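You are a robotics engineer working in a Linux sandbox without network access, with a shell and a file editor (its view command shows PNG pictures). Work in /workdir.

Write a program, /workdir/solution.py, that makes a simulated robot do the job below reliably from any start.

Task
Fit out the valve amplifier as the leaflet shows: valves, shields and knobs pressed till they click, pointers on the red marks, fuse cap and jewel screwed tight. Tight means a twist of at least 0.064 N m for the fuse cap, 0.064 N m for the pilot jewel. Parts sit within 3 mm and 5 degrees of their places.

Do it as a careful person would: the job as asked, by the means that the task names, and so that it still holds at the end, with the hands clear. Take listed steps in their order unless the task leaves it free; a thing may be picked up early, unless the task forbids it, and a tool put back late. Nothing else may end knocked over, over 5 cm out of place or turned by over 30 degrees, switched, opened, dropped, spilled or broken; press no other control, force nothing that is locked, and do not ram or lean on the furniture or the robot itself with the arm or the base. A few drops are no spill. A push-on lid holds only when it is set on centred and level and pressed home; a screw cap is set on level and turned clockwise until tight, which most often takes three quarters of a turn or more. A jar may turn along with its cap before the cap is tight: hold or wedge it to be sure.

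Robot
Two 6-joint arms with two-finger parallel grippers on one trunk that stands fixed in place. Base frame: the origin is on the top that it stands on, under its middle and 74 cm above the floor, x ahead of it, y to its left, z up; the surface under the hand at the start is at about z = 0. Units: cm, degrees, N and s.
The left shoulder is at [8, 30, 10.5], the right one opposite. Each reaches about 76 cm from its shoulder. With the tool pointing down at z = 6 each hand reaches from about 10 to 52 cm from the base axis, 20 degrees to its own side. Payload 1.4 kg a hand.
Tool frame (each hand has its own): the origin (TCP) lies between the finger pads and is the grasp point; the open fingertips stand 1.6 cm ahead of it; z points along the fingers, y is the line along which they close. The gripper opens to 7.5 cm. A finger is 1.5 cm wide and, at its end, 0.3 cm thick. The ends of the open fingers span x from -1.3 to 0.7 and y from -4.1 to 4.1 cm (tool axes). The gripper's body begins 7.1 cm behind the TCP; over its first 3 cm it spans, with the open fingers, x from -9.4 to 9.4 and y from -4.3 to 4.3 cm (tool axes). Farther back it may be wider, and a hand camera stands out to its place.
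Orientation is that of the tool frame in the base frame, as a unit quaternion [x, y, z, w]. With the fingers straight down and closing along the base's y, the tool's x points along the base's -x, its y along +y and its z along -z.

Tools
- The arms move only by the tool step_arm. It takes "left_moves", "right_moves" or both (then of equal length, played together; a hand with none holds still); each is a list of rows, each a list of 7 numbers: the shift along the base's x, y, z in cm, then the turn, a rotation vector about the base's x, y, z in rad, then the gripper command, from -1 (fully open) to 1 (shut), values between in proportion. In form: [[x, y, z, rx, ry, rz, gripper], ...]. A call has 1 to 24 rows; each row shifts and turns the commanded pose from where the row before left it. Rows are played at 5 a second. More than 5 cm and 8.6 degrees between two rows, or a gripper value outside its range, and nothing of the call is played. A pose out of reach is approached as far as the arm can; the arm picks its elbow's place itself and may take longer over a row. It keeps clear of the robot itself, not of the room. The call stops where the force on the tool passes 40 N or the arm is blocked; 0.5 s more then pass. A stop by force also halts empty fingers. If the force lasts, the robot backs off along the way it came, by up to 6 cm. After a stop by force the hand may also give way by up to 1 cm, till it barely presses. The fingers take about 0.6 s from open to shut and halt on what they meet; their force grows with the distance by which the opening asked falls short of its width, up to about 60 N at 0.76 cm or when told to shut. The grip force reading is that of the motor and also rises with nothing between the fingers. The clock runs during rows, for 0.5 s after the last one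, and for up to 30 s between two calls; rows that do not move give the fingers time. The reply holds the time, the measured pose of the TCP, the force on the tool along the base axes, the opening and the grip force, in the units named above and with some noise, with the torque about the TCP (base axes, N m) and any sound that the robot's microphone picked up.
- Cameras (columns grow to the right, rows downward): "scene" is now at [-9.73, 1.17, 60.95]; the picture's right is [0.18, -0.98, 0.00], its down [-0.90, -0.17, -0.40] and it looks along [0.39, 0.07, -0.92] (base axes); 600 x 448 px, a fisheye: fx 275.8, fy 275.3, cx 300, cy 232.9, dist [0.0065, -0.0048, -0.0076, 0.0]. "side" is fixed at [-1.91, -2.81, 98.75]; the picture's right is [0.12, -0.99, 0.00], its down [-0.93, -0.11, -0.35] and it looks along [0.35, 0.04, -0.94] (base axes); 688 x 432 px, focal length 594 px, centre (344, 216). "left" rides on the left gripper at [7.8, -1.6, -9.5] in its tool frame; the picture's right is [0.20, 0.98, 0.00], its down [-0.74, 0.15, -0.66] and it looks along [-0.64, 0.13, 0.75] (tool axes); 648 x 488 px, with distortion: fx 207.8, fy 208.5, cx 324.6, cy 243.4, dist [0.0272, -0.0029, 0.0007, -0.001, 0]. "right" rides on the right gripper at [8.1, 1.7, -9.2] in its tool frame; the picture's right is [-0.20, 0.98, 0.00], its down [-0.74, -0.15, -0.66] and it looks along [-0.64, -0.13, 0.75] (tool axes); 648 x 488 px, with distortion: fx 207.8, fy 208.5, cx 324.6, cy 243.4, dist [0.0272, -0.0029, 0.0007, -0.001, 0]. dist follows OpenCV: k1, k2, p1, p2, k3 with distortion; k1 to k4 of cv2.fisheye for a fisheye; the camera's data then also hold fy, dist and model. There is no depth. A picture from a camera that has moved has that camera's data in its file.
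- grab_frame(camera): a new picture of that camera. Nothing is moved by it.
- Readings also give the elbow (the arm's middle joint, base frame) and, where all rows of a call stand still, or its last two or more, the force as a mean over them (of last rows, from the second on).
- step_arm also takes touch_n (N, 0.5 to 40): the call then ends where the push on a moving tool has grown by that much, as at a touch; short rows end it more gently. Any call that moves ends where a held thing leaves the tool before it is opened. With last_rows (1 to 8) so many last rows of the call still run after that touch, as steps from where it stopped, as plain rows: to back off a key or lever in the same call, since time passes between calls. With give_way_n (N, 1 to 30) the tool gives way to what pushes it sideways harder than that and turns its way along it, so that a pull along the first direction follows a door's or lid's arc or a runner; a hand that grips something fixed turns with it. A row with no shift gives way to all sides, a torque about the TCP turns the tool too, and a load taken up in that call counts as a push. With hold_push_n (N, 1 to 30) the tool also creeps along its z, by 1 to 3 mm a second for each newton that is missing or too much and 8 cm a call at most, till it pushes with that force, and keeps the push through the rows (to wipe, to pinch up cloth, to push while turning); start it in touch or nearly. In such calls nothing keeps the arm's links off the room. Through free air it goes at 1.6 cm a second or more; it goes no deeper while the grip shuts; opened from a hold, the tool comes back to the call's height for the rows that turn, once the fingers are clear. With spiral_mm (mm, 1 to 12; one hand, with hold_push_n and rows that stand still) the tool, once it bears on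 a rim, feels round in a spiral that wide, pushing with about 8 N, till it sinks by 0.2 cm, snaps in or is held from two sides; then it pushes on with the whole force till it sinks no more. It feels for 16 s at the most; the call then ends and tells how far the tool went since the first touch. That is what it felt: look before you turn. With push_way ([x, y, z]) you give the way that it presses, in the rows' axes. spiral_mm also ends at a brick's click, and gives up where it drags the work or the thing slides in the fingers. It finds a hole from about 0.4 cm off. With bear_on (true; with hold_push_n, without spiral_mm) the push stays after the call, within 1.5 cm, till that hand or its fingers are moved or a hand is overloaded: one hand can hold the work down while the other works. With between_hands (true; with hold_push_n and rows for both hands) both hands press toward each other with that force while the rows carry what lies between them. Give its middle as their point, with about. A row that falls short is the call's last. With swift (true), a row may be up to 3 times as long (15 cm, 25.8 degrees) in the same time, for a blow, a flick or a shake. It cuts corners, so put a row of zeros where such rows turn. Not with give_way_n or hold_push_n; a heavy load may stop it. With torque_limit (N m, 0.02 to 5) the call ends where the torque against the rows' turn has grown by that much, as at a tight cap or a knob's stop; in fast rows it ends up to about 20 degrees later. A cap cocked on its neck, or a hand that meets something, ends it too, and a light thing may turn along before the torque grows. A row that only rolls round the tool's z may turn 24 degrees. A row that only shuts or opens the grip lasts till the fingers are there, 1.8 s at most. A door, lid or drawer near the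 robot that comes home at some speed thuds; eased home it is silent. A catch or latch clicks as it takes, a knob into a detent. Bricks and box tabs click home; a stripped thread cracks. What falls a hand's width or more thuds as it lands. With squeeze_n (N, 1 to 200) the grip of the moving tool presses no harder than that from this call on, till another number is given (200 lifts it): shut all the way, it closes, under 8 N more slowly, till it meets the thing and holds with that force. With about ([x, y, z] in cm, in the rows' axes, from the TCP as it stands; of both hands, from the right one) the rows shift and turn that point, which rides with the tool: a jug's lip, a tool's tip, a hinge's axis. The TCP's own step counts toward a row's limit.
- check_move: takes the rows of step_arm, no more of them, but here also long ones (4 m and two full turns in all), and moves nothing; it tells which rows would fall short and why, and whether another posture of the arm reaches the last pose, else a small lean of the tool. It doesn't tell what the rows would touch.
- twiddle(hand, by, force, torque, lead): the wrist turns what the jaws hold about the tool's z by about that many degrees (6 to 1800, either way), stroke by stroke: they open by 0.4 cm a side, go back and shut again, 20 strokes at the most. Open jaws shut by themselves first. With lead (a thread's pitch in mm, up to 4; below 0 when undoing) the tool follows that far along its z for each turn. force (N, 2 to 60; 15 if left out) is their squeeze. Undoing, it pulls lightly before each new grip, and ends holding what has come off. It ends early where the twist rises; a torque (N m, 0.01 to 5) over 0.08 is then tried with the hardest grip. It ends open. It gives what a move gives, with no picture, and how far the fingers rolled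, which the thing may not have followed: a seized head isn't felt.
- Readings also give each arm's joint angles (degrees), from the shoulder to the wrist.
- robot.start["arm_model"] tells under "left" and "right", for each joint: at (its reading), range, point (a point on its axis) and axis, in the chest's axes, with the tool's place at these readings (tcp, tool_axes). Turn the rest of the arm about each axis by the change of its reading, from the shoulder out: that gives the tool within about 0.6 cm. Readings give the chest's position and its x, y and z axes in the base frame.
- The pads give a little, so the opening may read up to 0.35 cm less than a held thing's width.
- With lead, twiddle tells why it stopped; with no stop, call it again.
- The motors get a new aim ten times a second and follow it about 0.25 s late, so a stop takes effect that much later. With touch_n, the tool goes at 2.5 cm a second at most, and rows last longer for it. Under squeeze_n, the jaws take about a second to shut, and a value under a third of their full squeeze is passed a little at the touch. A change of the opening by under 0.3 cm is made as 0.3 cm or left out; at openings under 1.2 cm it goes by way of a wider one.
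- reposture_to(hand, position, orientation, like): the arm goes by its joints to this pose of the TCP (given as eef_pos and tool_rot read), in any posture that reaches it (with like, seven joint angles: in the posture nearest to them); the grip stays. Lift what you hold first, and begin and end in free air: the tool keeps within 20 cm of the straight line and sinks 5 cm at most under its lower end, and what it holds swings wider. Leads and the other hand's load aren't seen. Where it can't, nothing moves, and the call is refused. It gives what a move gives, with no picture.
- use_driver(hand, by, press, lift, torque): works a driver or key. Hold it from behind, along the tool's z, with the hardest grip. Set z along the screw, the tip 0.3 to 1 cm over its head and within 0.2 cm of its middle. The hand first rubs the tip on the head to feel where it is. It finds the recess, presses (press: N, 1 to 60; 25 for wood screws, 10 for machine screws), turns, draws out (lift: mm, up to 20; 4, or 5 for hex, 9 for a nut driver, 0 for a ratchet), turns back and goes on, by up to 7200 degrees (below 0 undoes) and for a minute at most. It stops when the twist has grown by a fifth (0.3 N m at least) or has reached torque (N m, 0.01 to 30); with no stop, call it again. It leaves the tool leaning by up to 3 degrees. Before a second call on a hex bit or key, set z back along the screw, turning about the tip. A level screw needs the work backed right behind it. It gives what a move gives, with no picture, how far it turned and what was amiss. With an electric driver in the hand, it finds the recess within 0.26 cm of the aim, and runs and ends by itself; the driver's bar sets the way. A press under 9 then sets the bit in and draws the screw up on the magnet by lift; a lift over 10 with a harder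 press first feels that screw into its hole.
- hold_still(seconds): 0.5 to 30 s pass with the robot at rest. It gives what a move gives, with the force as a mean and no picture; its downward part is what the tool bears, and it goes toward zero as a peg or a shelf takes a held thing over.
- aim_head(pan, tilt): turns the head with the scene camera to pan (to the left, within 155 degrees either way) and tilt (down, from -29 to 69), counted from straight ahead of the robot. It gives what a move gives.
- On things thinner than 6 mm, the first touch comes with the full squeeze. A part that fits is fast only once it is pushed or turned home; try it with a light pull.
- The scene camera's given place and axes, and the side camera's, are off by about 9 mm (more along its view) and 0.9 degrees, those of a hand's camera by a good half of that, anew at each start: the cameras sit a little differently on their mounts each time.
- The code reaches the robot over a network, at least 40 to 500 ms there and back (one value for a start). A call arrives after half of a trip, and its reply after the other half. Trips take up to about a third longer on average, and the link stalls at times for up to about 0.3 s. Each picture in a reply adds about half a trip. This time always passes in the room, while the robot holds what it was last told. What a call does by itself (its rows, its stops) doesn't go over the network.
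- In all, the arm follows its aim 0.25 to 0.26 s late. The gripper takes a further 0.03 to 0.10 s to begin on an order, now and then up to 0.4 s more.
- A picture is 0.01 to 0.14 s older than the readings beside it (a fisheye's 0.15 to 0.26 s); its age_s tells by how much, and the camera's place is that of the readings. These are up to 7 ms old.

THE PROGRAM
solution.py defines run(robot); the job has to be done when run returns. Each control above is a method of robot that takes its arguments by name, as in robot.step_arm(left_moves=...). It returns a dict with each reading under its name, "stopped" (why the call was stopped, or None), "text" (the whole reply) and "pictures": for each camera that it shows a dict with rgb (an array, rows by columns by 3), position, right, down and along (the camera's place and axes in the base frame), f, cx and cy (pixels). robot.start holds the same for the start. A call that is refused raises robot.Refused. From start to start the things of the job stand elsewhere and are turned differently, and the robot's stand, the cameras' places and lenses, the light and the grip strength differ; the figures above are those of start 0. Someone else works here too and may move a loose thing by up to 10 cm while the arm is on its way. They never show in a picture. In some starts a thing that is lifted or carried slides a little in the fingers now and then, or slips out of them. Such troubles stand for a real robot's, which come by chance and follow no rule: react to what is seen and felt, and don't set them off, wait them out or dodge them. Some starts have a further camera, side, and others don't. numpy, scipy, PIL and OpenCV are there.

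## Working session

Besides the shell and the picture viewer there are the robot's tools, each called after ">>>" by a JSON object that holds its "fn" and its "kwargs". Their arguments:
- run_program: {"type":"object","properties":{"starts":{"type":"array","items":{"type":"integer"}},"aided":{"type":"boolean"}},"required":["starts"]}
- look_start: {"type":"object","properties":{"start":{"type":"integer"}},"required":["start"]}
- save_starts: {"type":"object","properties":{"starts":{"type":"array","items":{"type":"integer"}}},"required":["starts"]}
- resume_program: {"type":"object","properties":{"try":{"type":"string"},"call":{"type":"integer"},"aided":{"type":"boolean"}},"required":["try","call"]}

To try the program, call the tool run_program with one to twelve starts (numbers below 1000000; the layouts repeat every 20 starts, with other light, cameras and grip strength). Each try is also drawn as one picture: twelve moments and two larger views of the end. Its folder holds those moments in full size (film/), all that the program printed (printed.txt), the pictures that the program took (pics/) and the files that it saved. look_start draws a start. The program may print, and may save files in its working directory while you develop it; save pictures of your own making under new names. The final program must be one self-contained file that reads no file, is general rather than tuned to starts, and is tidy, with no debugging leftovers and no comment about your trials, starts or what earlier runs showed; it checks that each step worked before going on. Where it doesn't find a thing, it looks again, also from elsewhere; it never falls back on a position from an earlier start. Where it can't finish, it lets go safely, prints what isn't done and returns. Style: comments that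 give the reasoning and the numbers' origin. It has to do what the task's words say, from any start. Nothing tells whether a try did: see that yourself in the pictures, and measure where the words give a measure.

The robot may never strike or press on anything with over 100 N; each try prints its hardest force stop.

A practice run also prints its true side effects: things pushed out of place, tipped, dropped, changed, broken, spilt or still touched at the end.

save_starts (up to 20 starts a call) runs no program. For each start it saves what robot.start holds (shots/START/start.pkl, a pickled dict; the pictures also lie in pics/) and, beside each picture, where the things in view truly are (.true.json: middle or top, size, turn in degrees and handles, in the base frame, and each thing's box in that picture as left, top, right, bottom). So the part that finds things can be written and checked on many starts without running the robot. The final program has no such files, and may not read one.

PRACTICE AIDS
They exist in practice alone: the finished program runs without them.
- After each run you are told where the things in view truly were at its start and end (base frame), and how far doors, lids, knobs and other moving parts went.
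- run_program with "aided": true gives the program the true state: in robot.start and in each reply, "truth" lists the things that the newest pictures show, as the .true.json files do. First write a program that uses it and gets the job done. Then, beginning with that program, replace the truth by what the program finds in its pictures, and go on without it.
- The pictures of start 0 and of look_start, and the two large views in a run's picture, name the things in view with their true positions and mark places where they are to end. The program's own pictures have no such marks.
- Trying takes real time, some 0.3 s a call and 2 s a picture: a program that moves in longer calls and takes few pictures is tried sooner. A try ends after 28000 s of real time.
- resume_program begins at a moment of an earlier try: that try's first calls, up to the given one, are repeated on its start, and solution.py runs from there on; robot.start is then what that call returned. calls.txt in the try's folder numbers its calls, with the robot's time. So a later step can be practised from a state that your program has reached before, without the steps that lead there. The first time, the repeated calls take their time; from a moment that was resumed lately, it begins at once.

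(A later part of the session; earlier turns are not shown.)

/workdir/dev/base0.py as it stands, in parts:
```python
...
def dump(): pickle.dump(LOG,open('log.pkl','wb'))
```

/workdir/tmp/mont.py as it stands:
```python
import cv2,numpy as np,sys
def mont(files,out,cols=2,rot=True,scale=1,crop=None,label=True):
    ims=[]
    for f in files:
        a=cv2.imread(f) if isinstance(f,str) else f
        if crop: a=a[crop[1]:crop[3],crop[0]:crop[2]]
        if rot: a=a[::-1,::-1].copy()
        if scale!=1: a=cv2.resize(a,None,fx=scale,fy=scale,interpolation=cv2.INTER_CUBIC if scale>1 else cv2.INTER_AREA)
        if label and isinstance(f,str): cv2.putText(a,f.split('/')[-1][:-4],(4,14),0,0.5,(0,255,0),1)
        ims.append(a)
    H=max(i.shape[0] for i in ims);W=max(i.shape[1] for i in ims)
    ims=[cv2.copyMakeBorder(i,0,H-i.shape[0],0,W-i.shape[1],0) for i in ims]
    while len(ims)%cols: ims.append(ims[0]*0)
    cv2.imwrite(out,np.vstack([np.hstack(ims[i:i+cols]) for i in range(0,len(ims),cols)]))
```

View /workdir/tmp/a.png

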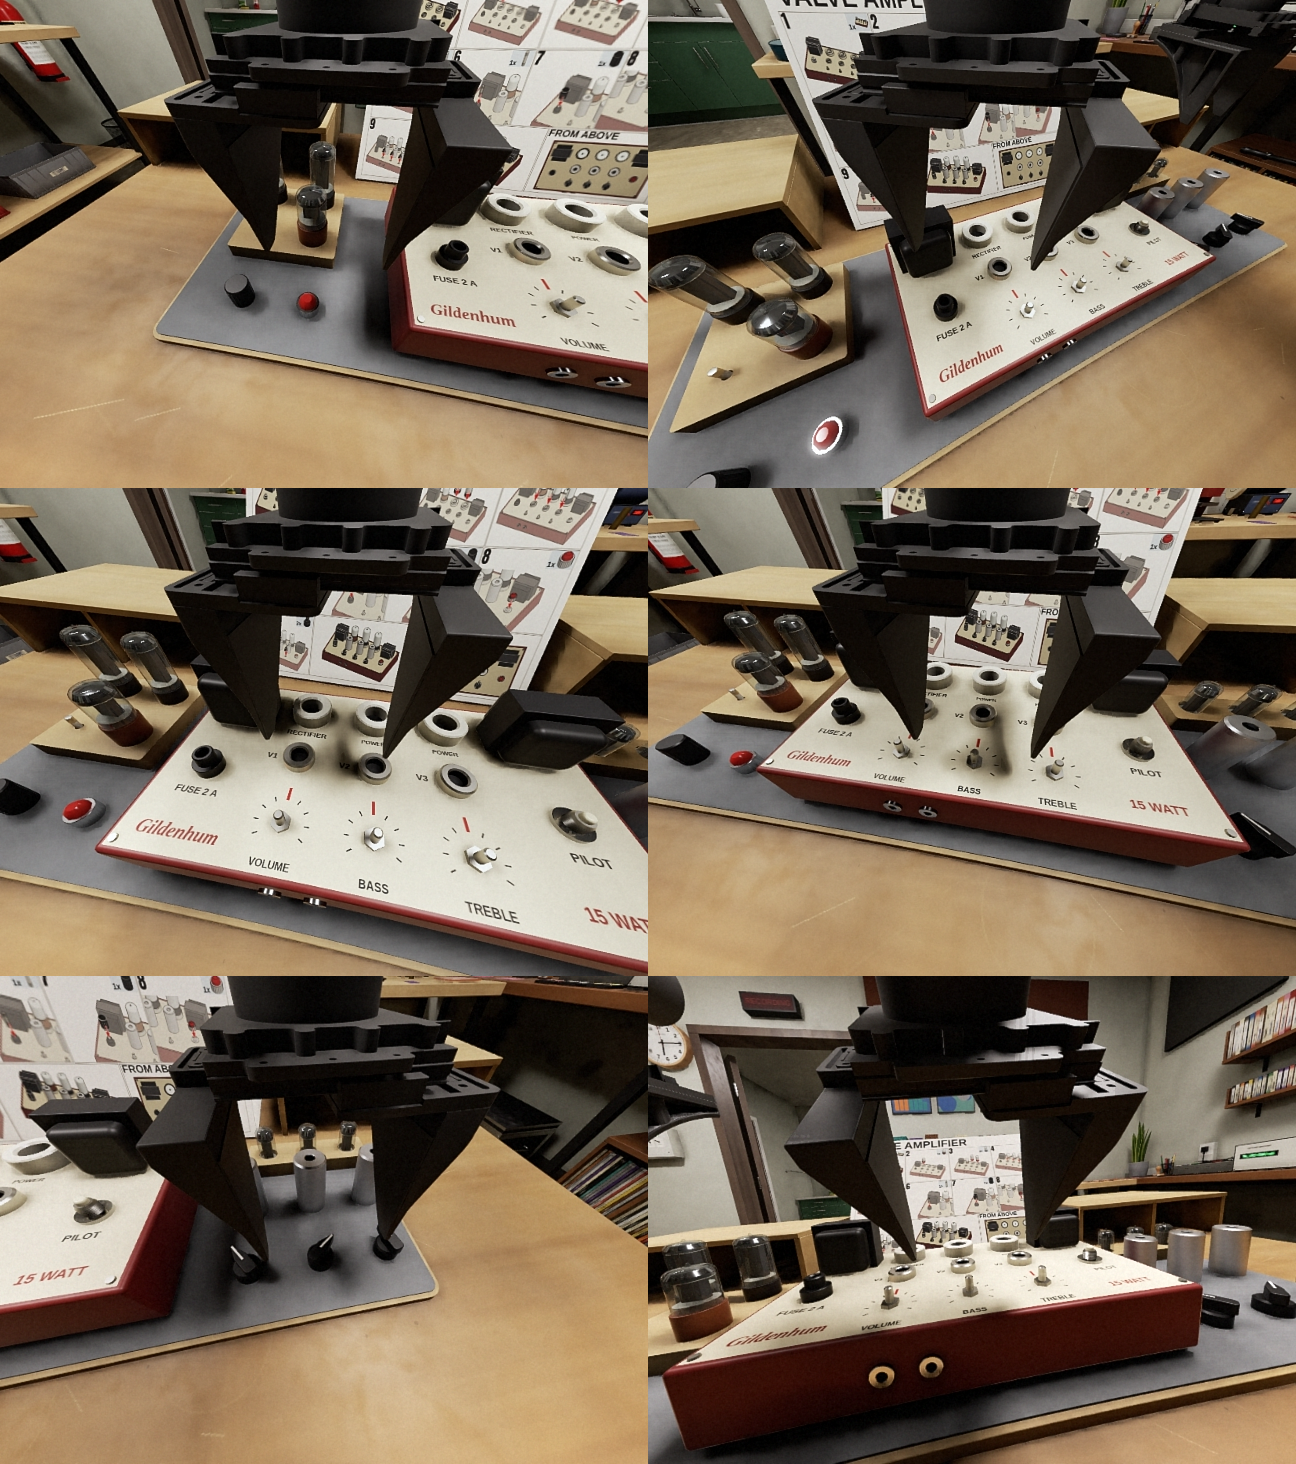

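```bash
cd /workdir; cat > dev/geo.py <<'E'
import numpy as np,cv2,pickle,sys
from scipy.spatial.transform import Rotation as Rot
from scipy.optimize import least_squares
np.set_printoptions(precision=2,suppress=True,linewidth=200)
sys.path.insert(0,'/workdir/tmp')
from mont import mont
def camT(P):
    R=np.array([P['right'],P['down'],P['along']],float).T
    u,s,v=np.linalg.svd(R);return u@v,np.array(P['position'],float)
def proj(P,R,t,X):
    c=(np.asarray(X,float)-t)@R;z=np.maximum(c[...,2],1e-3);x=c[...,0]/z;y=c[...,1]/z
    k1,k2,p1,p2,k3=P['dist'];r2=np.minimum(x*x+y*y,5);d=1+r2*(k1+r2*(k2+r2*k3))
    return np.stack([P['f']*(x*d+2*p1*x*y+p2*(r2+2*x*x))+P['cx'],P['fy']*(y*d+p1*(r2+2*y*y)+2*p2*x*y)+P['cy']],-1)
def rays(P,uv):
    K=np.array([[P['f'],0,P['cx']],[0,P['fy'],P['cy']],[0,0,1]])
    n=cv2.undistortPointsIter(np.asarray(uv,float).reshape(-1,1,2),K,np.array(P['dist'],float),None,None,(1,30,0)).reshape(-1,2)
    return np.c_[n,np.ones(len(n))]
def ortho(P,R,t,x0,x1,y0,y1,z,s,img=None):
    xs=x1-(np.arange(int((x1-x0)*s))+.5)/s;ys=y1-(np.arange(int((y1-y0)*s))+.5)/s
    X=np.stack(np.broadcast_arrays(xs[:,None],ys[None,:],z),-1)
    uv=proj(P,R,t,X).astype(np.float32)
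    return cv2.remap(P['rgb'] if img is None else img,uv,None,cv2.INTER_CUBIC),uv
E
cat > tmp/o.py <<'E'
import sys;sys.path.insert(0,'dev')
from geo import *
L=pickle.load(open('runs/004_start6/log.pkl','rb'))
ims=[]
for i in (6,8,9,12,13,29,31,34):
    P=L[i]['pic'];R,t=camT(P)
    ims.append(ortho(P,R,t,22,43,-16,20,6.5,16)[0][...,::-1].copy())
mont(ims,'tmp/a.png',rot=False)
print([(l['pic']['f'],l['pic']['cx'],l['pic']['cy'],l['pic']['dist']) for l in L[:2]])
E
python3 tmp/o.py
```

```text
[(207.8, 324.6, 243.4, array([ 0.03, -0.  ,  0.  , -0.  ,  0.  ])), (207.8, 324.6, 243.4, array([ 0.03, -0.  ,  0.  , -0.  ,  0.  ]))]
```

View /workdir/tmp/a.png

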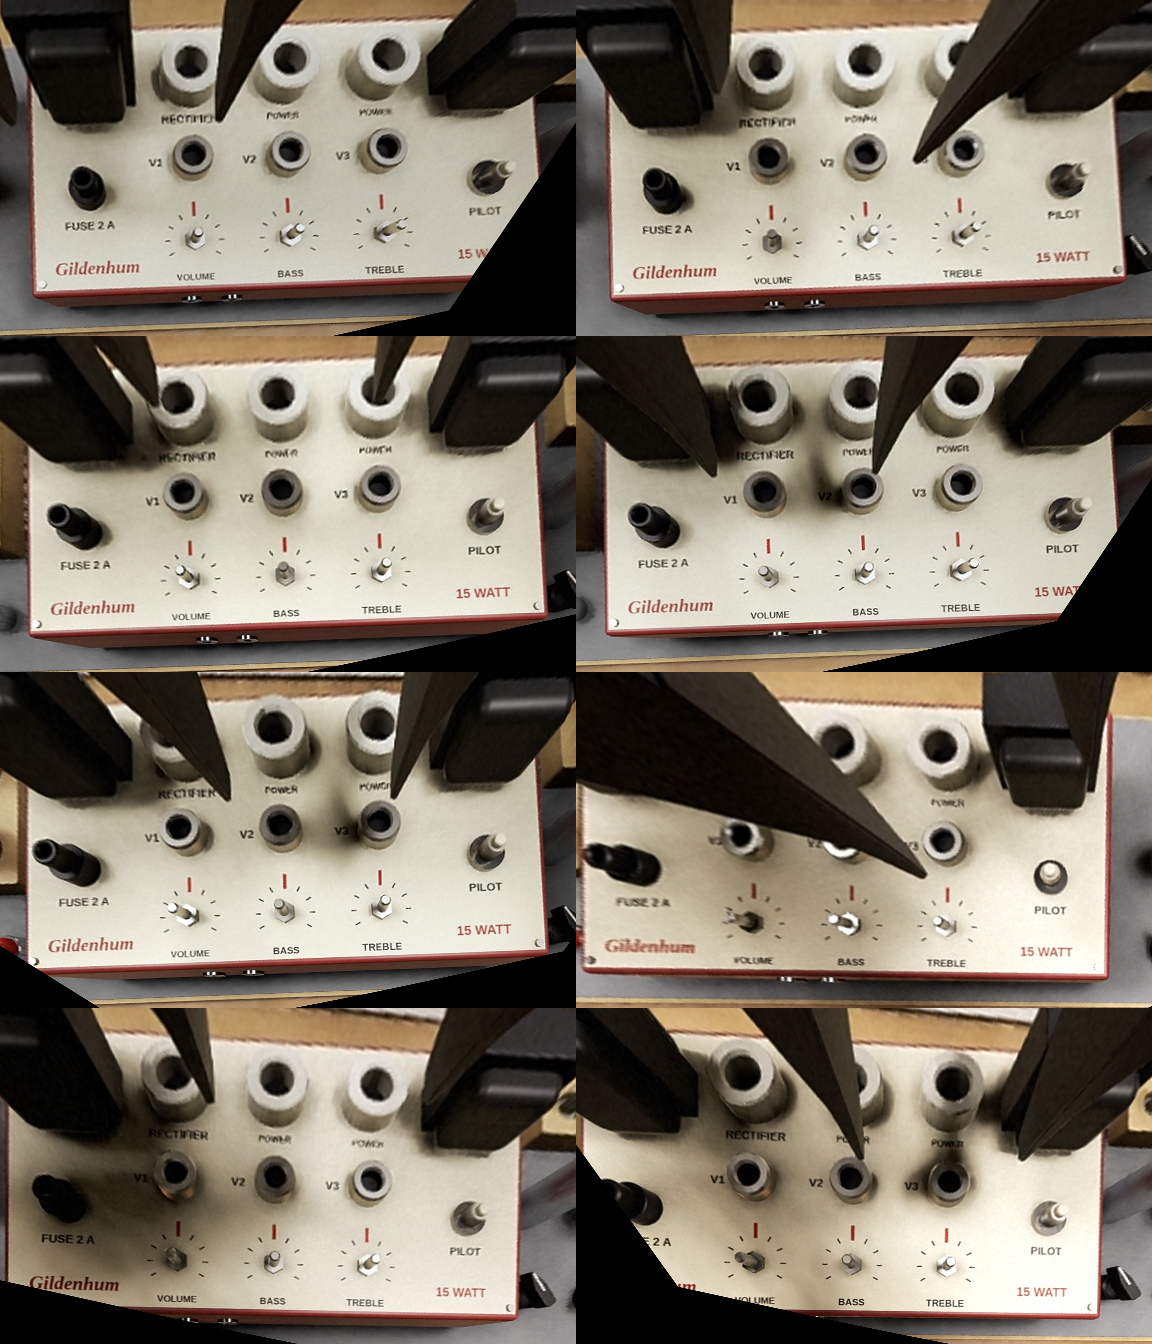

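```bash
cd /workdir; cat > tmp/ba.py <<'E'
import sys;sys.path.insert(0,'dev')
from geo import *
L=pickle.load(open('runs/004_start6/log.pkl','rb'))
Z=6.5;S=20;X0,X1,Y0,Y1=22,43,-16,20
def ink(P,R,t):
    o,uv=ortho(P,R,t,X0,X1,Y0,Y1,Z,S)
    g=o[...,1].astype(np.float32)
    g=cv2.GaussianBlur(g,(0,0),0.7)
    bg=cv2.morphologyEx(cv2.GaussianBlur(g,(0,0),1),cv2.MORPH_CLOSE,np.ones((11,11),np.uint8))
    k=np.clip(1-g/(bg+1),-.1,1)
    ok=(uv[...,0]>2)&(uv[...,0]<645)&(uv[...,1]>2)&(uv[...,1]<485)
    return k*ok,ok,uv
pp=[(172,456,34,14),(202,456,34,14),(280,452,40,13),(375,450,40,13),(152,502,18,13),(246,497,18,13),(341,494,18,13),(85,565,56,16),(484,550,40,14),(70,608,46,20),(114,608,46,20),(483,593,62,16),(191,616,46,13),(286,613,34,13),(383,610,46,13)]
for c in ((190.5,581),(285,577),(381.5,574)):
    pp+= [(c[0],c[1]-29,40,24),(c[0]-24,c[1]+2,16,46),(c[0]+24,c[1],16,46)]
pos=np.array([[43-(v-336)/16,20-u/16] for u,v,w,h in pp]);half=np.array([[h/32,w/32] for u,v,w,h in pp])
P=L[9]['pic'];T=ink(P,*camT(P))[0]
def px(p): return np.array([(Y1-p[1])*S-.5,(X1-p[0])*S-.5])
def cut(I,p,h,m=0): return cv2.getRectSubPix(I,(2*int(h[1]*S+m)+1,2*int(h[0]*S+m)+1),tuple(px(p)))
tem=[cut(T,p,h) for p,h in zip(pos,half)]
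def match(P,R,t,m):
    I=ink(P,R,t)[0].astype(np.float32);out=[]
    for j,(p,h) in enumerate(zip(pos,half)):
        c=cv2.matchTemplate(cut(I,p,h,m),tem[j],cv2.TM_CCOEFF_NORMED)
        v,u=np.unravel_index(c.argmax(),c.shape)
        if c.max()<.62 or min(u,v)==0 or max(u,v)==2*m: continue
        du=.5*(c[v,u-1]-c[v,u+1])/(c[v,u-1]-2*c[v,u]+c[v,u+1]);dv=.5*(c[v-1,u]-c[v+1,u])/(c[v-1,u]-2*c[v,u]+c[v+1,u])
        out.append((j,proj(P,R,t,[p[0]-(v+dv-m)/S,p[1]-(u+du-m)/S,Z]),c.max()))
    return out
def upd(R,t,x): return Rot.from_rotvec(x[:3]).as_matrix()@R,t+x[3:]
poses={};obs={}
for i,l in enumerate(L):
    if l['cam']=='scene':continue
    P=l['pic'];R,t=camT(P)
    for m in (36,14,6):
        o=match(P,R,t,m)
        if len(o)<7: o=[];break
        X=np.c_[pos[[a[0] for a in o]],np.full(len(o),Z)];uv=np.array([a[1] for a in o]);x=np.zeros(6)
        for fs in (m/3,1): x=least_squares(lambda x:np.r_[(proj(P,*upd(R,t,x),X)-uv).ravel(),x[:3]*5,x[3:]*.3],x,loss='cauchy',f_scale=fs).x
        R,t=upd(R,t,x);e=np.linalg.norm(proj(P,R,t,X)-uv,axis=1)
    if len(o) and (e<1.5).sum()>=9: poses[i]=(R,t)
print(list(poses))
for it in range(4):
    obs={i:match(L[i]['pic'],*poses[i],5) for i in poses};ids=list(poses)
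    def res(x):
        Q=np.c_[pos+x[:2*len(pos)].reshape(-1,2),np.full(len(pos),Z)];r=[x[:2*len(pos)]*.05]
        for k,i in enumerate(ids):
            y=x[2*len(pos)+6*k:][:6]
            r.append((proj(L[i]['pic'],*upd(*poses[i],y),Q[[a[0] for a in obs[i]]])-np.array([a[1] for a in obs[i]])).ravel())
        return np.concatenate(r)
    s=least_squares(res,np.zeros(2*len(pos)+6*len(ids)),loss='cauchy',f_scale=.4,max_nfev=15);x=s.x
    print(it,np.median(np.abs(s.fun)),np.abs(x[:2*len(pos)]).max())
    pos=pos+x[:2*len(pos)].reshape(-1,2)
    for k,i in enumerate(ids): poses[i]=upd(*poses[i],x[2*len(pos)+6*k:][:6])
    Is={i:ink(L[i]['pic'],*poses[i])[0].astype(np.float32) for i in ids}
    for j in range(len(pos)):
        c=[(a[2],cut(Is[i],pos[j],half[j])) for i in ids for a in obs[i] if a[0]==j];c.sort(key=lambda a:-a[0])
        tem[j]=np.mean([a[1] for a in c[:8]],0)
pickle.dump((poses,pos,half),open('tmp/ba.pkl','wb'))
O=[];W=[]
for i in poses:
    P=L[i]['pic'];o,uv=ortho(P,*poses[i],X0,X1,Y0,Y1,Z,32)
    g=np.gradient(uv,axis=(0,1));w=np.abs(g[0][...,0]*g[1][...,1]-g[0][...,1]*g[1][...,0])
    ok=(uv[...,0]>2)&(uv[...,0]<645)&(uv[...,1]>2)&(uv[...,1]<485)
    O.append(o);W.append(w*ok)
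O=np.array(O);W=np.array(W);ix=np.argsort(-W,0)[:9]
M=np.median(np.take_along_axis(O,ix[...,None],0),0).astype(np.uint8)
cv2.imwrite('tmp/a.png',M[...,::-1])
E
time python3 tmp/ba.py
```

```text
[3, 4, 5, 6, 7, 8, 9, 10, 11, 12, 13, 14, 15, 16, 17, 18, 19, 21, 27, 28, 29, 30, 31, 32, 33, 34, 35, 36, 37, 38, 40, 41, 44, 46]
0 0.03191015639869477 0.08625182591547526
1 0.02938158517621048 0.003909386152576003
2 0.029455316979550616 0.0034432906263742995
3 0.02908278467337766 0.003488512848863253
real	0m25.886s
user	0m27.024s
sys	0m2.895s
```

View /workdir/tmp/a.png

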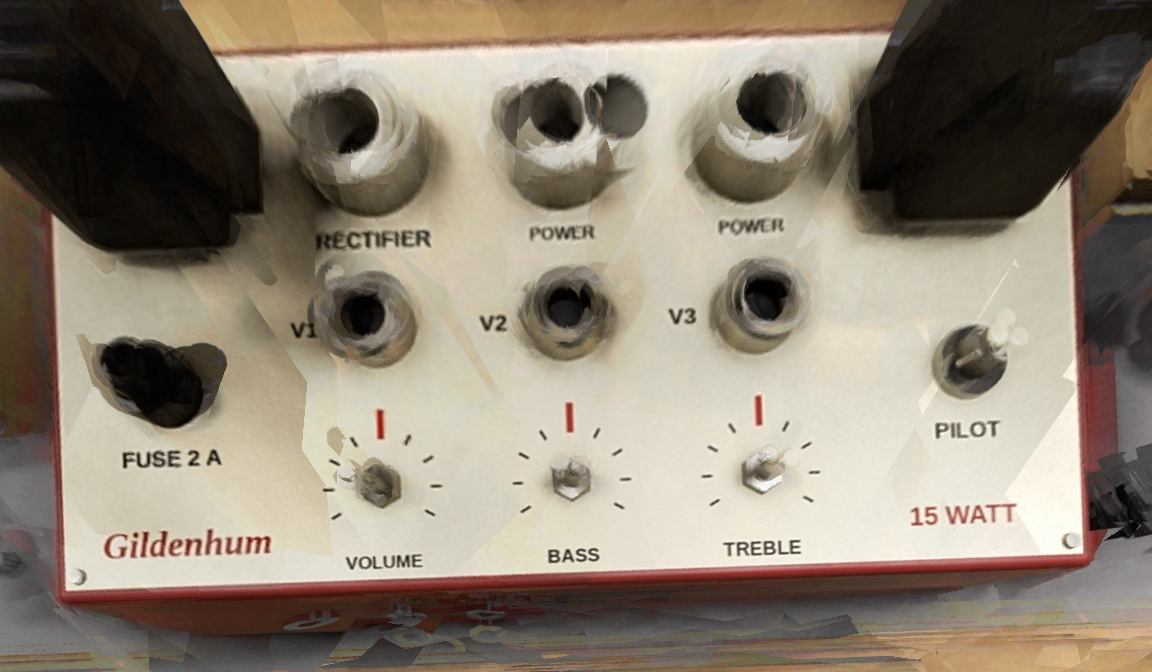

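```bash
cd /workdir; cat > tmp/fr.py <<'E'
import sys;sys.path.insert(0,'dev')
from geo import *
L=pickle.load(open('runs/004_start6/log.pkl','rb'))
poses,pos,half=pickle.load(open('tmp/ba.pkl','rb'))
M=cv2.imread('tmp/a.png').astype(float);S=32
def cen(u,v,hu,hv):
    g=M[v-hv:v+hv+1,u-hu:u+hu+1,1];k=np.clip(np.median(g)-g-10,0,None);yy,xx=np.mgrid[v-hv:v+hv+1,u-hu:u+hu+1]
    return np.array([43-((k*yy).sum()/k.sum()+.5)/S,20-((k*xx).sum()/k.sum()+.5)/S])
r=np.array([cen(380,424,10,20),cen(570,417,10,20),cen(759,410,10,20)]);print(r.round(3),np.linalg.norm(r[0]-r[2]))
d=r[0]-r[2];yaw=np.arctan2(-d[0],d[1]);sc=12/np.linalg.norm(d)
t=[cen(520,483,10,6),cen(626,479,10,6)];c=np.mean(t,0)
Rz=Rot.from_euler('z',yaw).as_matrix()
print(np.degrees(yaw),sc,c,(r[1]-c)@Rz[:2,:2]*sc,np.linalg.norm(t[0]-t[1])*sc)
# provisional frame: origin at middle dial, shifted to x=-4.5
o=np.r_[c,6.5]
PC={i:(Rz.T@R,Rz.T@(t-o)*sc+[-4.5,0,0]) for i,(R,t) in poses.items()}
pickle.dump(PC,open('tmp/pc.pkl','wb'))
for i in list(PC)[::3]:
    R0,t0=camT(L[i]['pic']);R,t=PC[i]
    print(i,L[i]['h'],t+[32.5,2,6.5]-t0,np.degrees(Rot.from_matrix(R@R0.T).as_rotvec()))
ims=[]
for i,c in ((11,(3,6)),(12,(3,0)),(38,(0,0)),(38,(-1,12)),(11,(-1,12.5)),(33,(-1,-12.5)),(38,(-1,-12.5)),(13,(-4.5,0)),(38,(-4.5,0))):
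    P=L[i]['pic'];u,v=proj(P,*PC[i],[*c,.5])
    a=cv2.getRectSubPix(P['rgb'],(100,80),(u,v))[::-1,::-1,::-1]
    a=(255*(a/255.)**.7).astype(np.uint8)
    ims.append(cv2.resize(a,None,fx=4,fy=4,interpolation=cv2.INTER_CUBIC))
mont(ims,'tmp/b.png',3,rot=False)
E
python3 tmp/fr.py
```

```text
[[29.74  8.11]
 [29.95  2.2 ]
 [30.17 -3.71]] 11.82754073596243
2.0858489871856043 1.0145811600135264 [27.96  2.13] [ 2.03 -0.  ] 3.419939752316884
3 left [-0.52  1.32  0.19] [ 0.39 -1.33 -2.16]
6 left [-0.44  0.49  0.17] [-0.05 -1.42 -2.15]
9 left [-0.43  0.02  0.02] [ 0.23 -1.13 -2.05]
12 left [-0.34  0.24  0.03] [-0.12 -1.27 -2.14]
15 left [-0.27  0.15 -0.43] [ 0.73 -1.51 -1.78]
18 left [0.51 1.16 0.08] [ 0.59 -2.5  -1.9 ]
27 right [ 1.04 -0.66  0.8 ] [-1.33  1.    0.7 ]
30 right [ 1.04 -0.34  0.64] [-2.18  0.56  0.71]
33 right [ 1.11 -0.26  0.5 ] [-1.8   0.92  1.02]
36 right [ 1.17 -0.15  0.12] [-2.47  0.24  0.75]
40 right [ 0.88 -0.83  0.69] [-1.98  0.63  0.93]
46 left [-0.52  1.21  0.21] [ 0.65 -1.24 -2.35]
```

View /workdir/tmp/b.png

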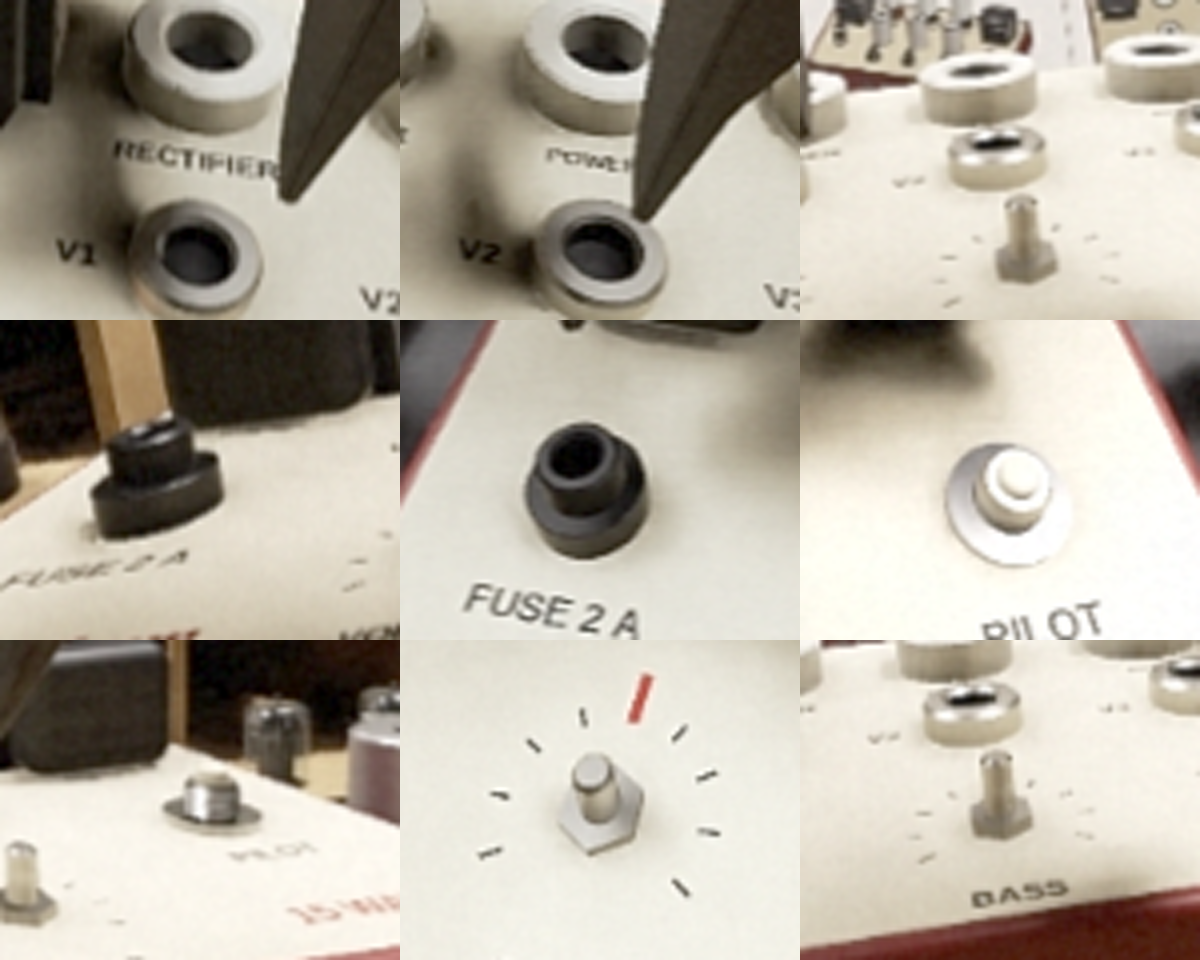

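```bash
cd /workdir; cat > tmp/circ.py <<'E'
import sys;sys.path.insert(0,'dev')
from geo import *
from scipy.ndimage import map_coordinates
L=pickle.load(open('runs/004_start6/log.pkl','rb'))
PC=pickle.load(open('tmp/pc.pkl','rb'))
G={i:cv2.GaussianBlur(np.sqrt(L[i]['pic']['rgb'][...,1].astype(np.float32)),(0,0),.6) for i in PC}
def pts(x,a): return np.c_[x[0]+x[3]*np.cos(a),x[1]+x[3]*np.sin(a),np.full(len(a),x[2])]
def fit(x,pol=0,side=0,ids=None,ws=(4,2.5,1.5,1.5),name=''):
    # pol +1: brighter outside ; side: +1 only near half, -1 far half
    x=np.array(x,float);a0=np.arange(48)*np.pi/24
    for w in ws:
        ob=[]
        for i in ids or PC:
            P=L[i]['pic'];R,t=PC[i]
            v=t-x[:3];el=v[2]/np.linalg.norm(v)
            if el<.35 or np.linalg.norm(v)>27: continue
            c=np.cos(a0-np.arctan2(v[1],v[0]));a=a0[c*side>.2] if side else a0
            u=proj(P,R,t,pts(x,a));tg=proj(P,R,t,pts(x,a+.01))-u;n=tg[:,::-1]*[1,-1];n/=np.linalg.norm(n,axis=1)[:,None]+1e-9
            n*=np.sign(((u-proj(P,R,t,x[:3]))*n).sum(1))[:,None]
            if u.min()<5 or u[:,0].max()>640 or u[:,1].max()>480: continue
            s=np.arange(-w,w+.01,.1);q=u[:,None]+s[None,:,None]*n[:,None]
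            f=lambda q:map_coordinates(G[i],[q[...,1],q[...,0]],order=3)
            g=f(q+.5*n[:,None])-f(q-.5*n[:,None]);g=g*pol if pol else abs(g)
            k=g.argmax(1);ok=(k>0)&(k<len(s)-1)&(g.max(1)>.35)
            if ok.mean()>.5: ob.append((i,a[ok],(u+s[k][:,None]*n)[ok],n[ok]))
        res=lambda x:np.concatenate([((proj(L[i]['pic'],*PC[i],pts(x,a))-u)*n).sum(1) for i,a,u,n in ob])
        s=least_squares(res,x,loss='cauchy',f_scale=w/5);x=s.x
    print(name,x.round(3),'n',len(ob),'med',np.median(abs(s.fun)).round(2));return x
if __name__=='__main__':
    for y in (6,0,-6):
        fit([4.7,y,0,1.9],0,1,name='oct base')
        fit([4.7,y,1.1,1.0],1,1,name='oct hole near')
        fit([.1,y,0,1.35],0,1,name='nov base')
        fit([.1,y,.7,.75],1,1,name='nov hole near')
        fit([-4.5,y,1.4,.3],0,0,name='shaft top',ws=(2.5,1.5,1.5))
    fit([-1.2,12.8,0,1.1],1,1,name='fuse base')
    fit([-1.2,12.8,1.7,.75],1,-1,name='fuse top far')
    fit([-1.2,-12.8,0.1,1.15],1,0,name='pilot base')
    for y in (-21.8,-28.1,-34.4): fit([1.5,y,.5,.5],1,0,name='shield hole',ws=(7,4,2,1.5))
    fit([-5.8,23.9,-3.9,.75],0,0,name='jewel',ws=(7,4,2,1.5))
E
python3 tmp/circ.py
```

```text
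oct base [4.86 6.03 0.22 1.94] n 13 med 0.56
oct hole near [ 5.94  6.   -0.    1.84] n 14 med 0.12
nov base [0.58 6.01 0.   1.27] n 24 med 0.1
nov hole near [0.02 6.02 1.05 0.96] n 14 med 0.47
shaft top [-4.49  6.02  1.43  0.23] n 24 med 0.2
oct base [ 4.94 -0.18  0.01  1.77] n 8 med 0.45Traceback (most recent call last):
  File "/workdir/tmp/circ.py", line 32, in <module>
    fit([4.7,y,1.1,1.0],1,1,name='oct hole near')
    ~~~^^^^^^^^^^^^^^^^^^^^^^^^^^^^^^^^^^^^^^^^^^
  File "/workdir/tmp/circ.py", line 27, in fit
    s=least_squares(res,x,loss='cauchy',f_scale=w/5);x=s.x
    return func(*args, **kwargs)
    vector_fun = VectorFunction(
        fun_wrapped,
    ...<6 lines>...
        workers=workers
    )
    self._update_fun()
    ~~~~~~~~~~~~~~~~^^
    self.f = self.fun_wrapped(xp_copy(self.x))
             ~~~~~~~~~~~~~~~~^^^^^^^^^^^^^^^^^
    return np.atleast_1d(self.fun(x))
                         ~~~~~~~~^^^
    return self.f(x, *self.args, **self.kwargs)
           ~~~~~~^^^^^^^^^^^^^^^^^^^^^^^^^^^^^^
  File "/workdir/tmp/circ.py", line 26, in <lambda>
    res=lambda x:np.concatenate([((proj(L[i]['pic'],*PC[i],pts(x,a))-u)*n).sum(1) for i,a,u,n in ob])
                 ~~~~~~~~~~~~~~^^^^^^^^^^^^^^^^^^^^^^^^^^^^^^^^^^^^^^^^^^^^^^^^^^^^^^^^^^^^^^^^^^^^^^
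ValueError: need at least one array to concatenate
```

```bash
cd /workdir; cat > tmp/c2.py <<'E'
import sys;sys.path.insert(0,'tmp')
from circ import *
def F(*a,**k):
    try: return fit(*a,**k)
    except Exception as e: print(k.get('name'),'fail')
w=(2.5,1.5,1.2)
for y in (6,0,-6):
    F([5.94,y,0,1.84],1,1,name='oct base',ws=w)
    F([5.94,y,1.1,.95],1,1,name='oct hole near',ws=w)
    F([.58,y,0,1.27],1,1,name='nov base',ws=w)
    F([.58,y,.8,.65],1,1,name='nov hole near',ws=w)
    F([-4.5,y,1.43,.23],0,0,name='shaft top',ws=w)
F([-.8,12.7,0,1.1],1,1,name='fuse base')
F([-.8,12.7,1.7,.72],1,-1,name='fuse top far')
F([-1.2,-12.8,0.1,1.15],1,0,name='pilot base')
def tri(obs):
    A=np.zeros((3,3));b=np.zeros(3)
    for i,uv in obs:
        R,t=PC[i];d=R@rays(L[i]['pic'],uv)[0];d/=np.linalg.norm(d);M=np.eye(3)-np.outer(d,d);A+=M;b+=M@t
    return np.linalg.solve(A,b)
# scale from the arm's own motion
for h in('left','right'):
    ids=[i for i in PC if L[i]['h']==h]
    A=np.array([PC[i][1] for i in ids]);B=np.array([camT(L[i]['pic'])[1] for i in ids])
    a=A-A.mean(0);b=B-B.mean(0);R,_=Rot.align_vectors(b,a);s=(R.apply(a)*b).sum()/(a*a).sum()
    print(h,'scale',s,np.degrees(R.as_rotvec()),np.std(R.apply(a)*s-b,0),B.mean(0)-s*R.apply(A.mean(0)))
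ims=[]
for z,x0,x1,y0,y1 in((.5,-3,6,-38,-18),(-2.2,-3,6,20,40)):
  for i in ((27,28,29,35) if y0<0 else (3,4,5,7)):
    ims.append(ortho(L[i]['pic'],*PC[i],x0,x1,y0,y1,z,25)[0][...,::-1].copy())
mont(ims,'tmp/b.png',2,rot=False)
E
python3 tmp/c2.py
```

```text
oct base [5.96 6.   0.   1.85] n 14 med 0.1
oct hole near [5.93 6.   1.26 1.03] n 15 med 0.11
nov base [0.58 6.   0.   1.27] n 20 med 0.1
nov hole near [0.57 6.01 0.82 0.75] n 22 med 0.11
shaft top [-4.49  6.02  1.43  0.23] n 24 med 0.18
oct base [ 5.94  0.   -0.01  1.83] n 19 med 0.1
oct hole near [5.92 0.01 1.27 1.03] n 20 med 0.1
nov base [0.58 0.   0.   1.27] n 23 med 0.1
nov hole near [0.57 0.01 0.82 0.75] n 24 med 0.18
shaft top [-4.49  0.01  1.42  0.23] n 23 med 0.17
oct base [ 5.95 -5.99 -0.02  1.83] n 16 med 0.1
oct hole near [ 5.94 -5.99  1.26  1.02] n 18 med 0.11
nov base [ 0.58 -5.99 -0.01  1.27] n 21 med 0.1
nov hole near [ 0.57 -5.98  0.8   0.73] n 21 med 0.12
shaft top [-4.49 -5.99  1.42  0.22] n 25 med 0.12
fuse base [-1.28 12.63  0.02  1.08] n 25 med 0.1
fuse top far [-1.29 12.63  1.74  0.71] n 21 med 0.1
pilot base [ -1.29 -12.61   0.28   1.08] n 17 med 0.19
left scale 0.9549569067522143 [-0.27  2.06  0.31] [0.2  0.14 0.05] [31.83  1.9   6.82]
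right scale 0.9714214736866994 [1.64 0.85 0.04] [0.11 0.09 0.08] [30.92  2.66  6.56]
```

View /workdir/tmp/b.png

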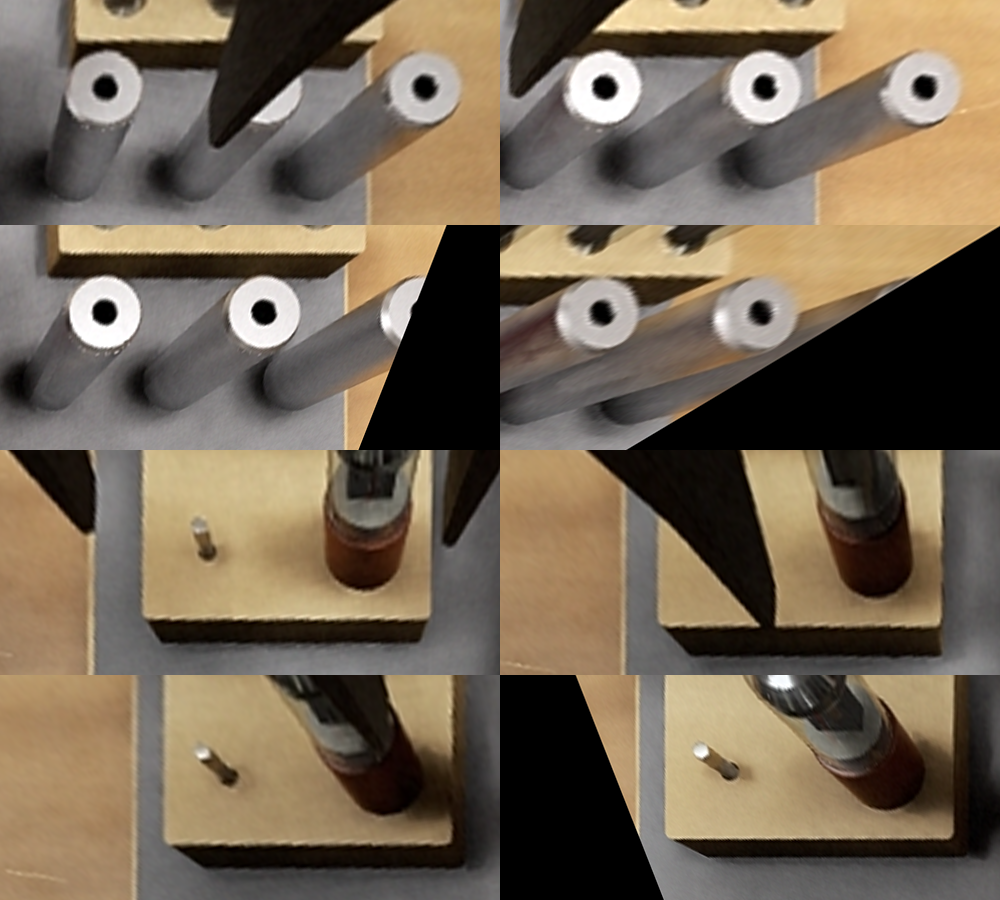

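```bash
cd /workdir; cat > tmp/c3.py <<'E'
import sys;sys.path.insert(0,'tmp')
from circ import *
k=5.8/6
for y in (-22.2,-28.6,-35): 
    x=fit([2.5,y,.5,.55],1,0,name='shield hole',ws=(3,2,1.5));print('   ',(x[0]+4.5)*k,x[1]*k,x[2]*k,x[3]*k)
PC2={i:(R,(t+[4.5,0,0])*k+[-5.3,0,0]) for i,(R,t) in PC.items()}
pickle.dump(PC2,open('tmp/pc2.pkl','wb'))
import circ;circ.PC.update(PC2)
for c,n in (([-7.7,15.2,.05,.25],'screw'),([-7.7,-15.2,.05,.25],'screw')):
    try: fit(c,0,0,name=n,ws=(2.5,1.5))
    except: pass
O=[];W=[]
for i in PC2:
    P=L[i]['pic'];o,uv=ortho(P,*PC2[i],-10,10,-17,17,0,30)
    g=np.gradient(uv,axis=(0,1));w=np.abs(g[0][...,0]*g[1][...,1]-g[0][...,1]*g[1][...,0])
    ok=(uv[...,0]>2)&(uv[...,0]<645)&(uv[...,1]>2)&(uv[...,1]<485)
    O.append(o);W.append(w*ok)
O=np.array(O);W=np.array(W);ix=np.argsort(-W,0)[:9]
M=np.median(np.take_along_axis(O,ix[...,None],0),0).astype(np.uint8)[...,::-1].copy()
for x in(-8.5,8.5): cv2.line(M,(0,int((10-x)*30)),(1020,int((10-x)*30)),(0,255,0),1)
for y in(-16,16): cv2.line(M,(int((17-y)*30),0),(int((17-y)*30),600),(0,255,0),1)
cv2.imwrite('tmp/b.png',M)
E
python3 tmp/c3.py
```

```text
shield hole [  2.54 -22.23   0.42   0.46] n 6 med 0.19
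    6.804806756448158 -21.491562112890236 0.4105125800961657 0.44340288438148473
shield hole [  2.53 -28.6    0.44   0.46] n 2 med 0.18
    6.798038315581316 -27.64867349165273 0.4267719848481482 0.4455407986652678Traceback (most recent call last):
  File "/workdir/tmp/c3.py", line 5, in <module>
    x=fit([2.5,y,.5,.55],1,0,name='shield hole',ws=(3,2,1.5));print('   ',(x[0]+4.5)*k,x[1]*k,x[2]*k,x[3]*k)
  File "/workdir/tmp/circ.py", line 27, in fit
    s=least_squares(res,x,loss='cauchy',f_scale=w/5);x=s.x
    return func(*args, **kwargs)
    vector_fun = VectorFunction(
        fun_wrapped,
    ...<6 lines>...
        workers=workers
    )
    self._update_fun()
    ~~~~~~~~~~~~~~~~^^
    self.f = self.fun_wrapped(xp_copy(self.x))
             ~~~~~~~~~~~~~~~~^^^^^^^^^^^^^^^^^
    return np.atleast_1d(self.fun(x))
                         ~~~~~~~~^^^
    return self.f(x, *self.args, **self.kwargs)
           ~~~~~~^^^^^^^^^^^^^^^^^^^^^^^^^^^^^^
  File "/workdir/tmp/circ.py", line 26, in <lambda>
    res=lambda x:np.concatenate([((proj(L[i]['pic'],*PC[i],pts(x,a))-u)*n).sum(1) for i,a,u,n in ob])
                 ~~~~~~~~~~~~~~^^^^^^^^^^^^^^^^^^^^^^^^^^^^^^^^^^^^^^^^^^^^^^^^^^^^^^^^^^^^^^^^^^^^^^
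ValueError: need at least one array to concatenate
```

View /workdir/tmp/b.png

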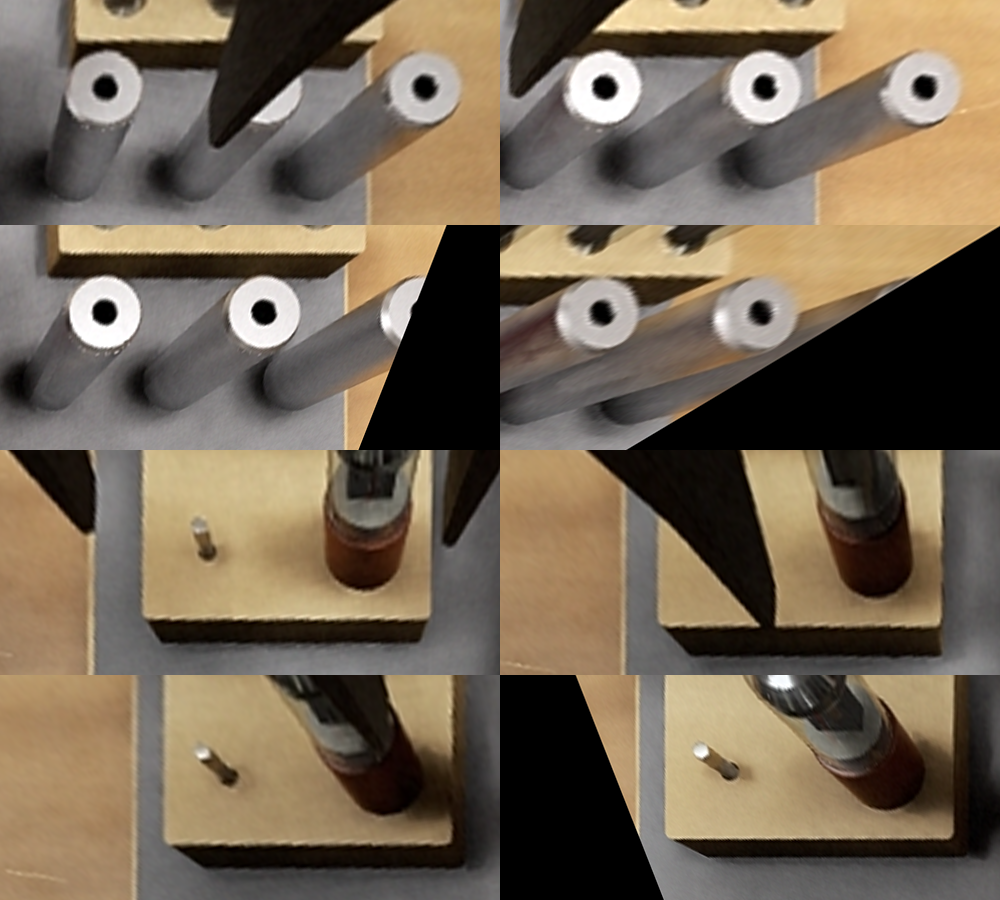

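```bash
cd /workdir; sed -i 's/for y in (-22.2,-28.6,-35)/for y in ()/' tmp/c3.py; python3 tmp/c3.py
```

```text
screw [-7.69 15.21  0.14  0.21] n 20 med 0.19
screw [ -7.69 -15.18   0.02   0.25] n 14 med 0.13
```

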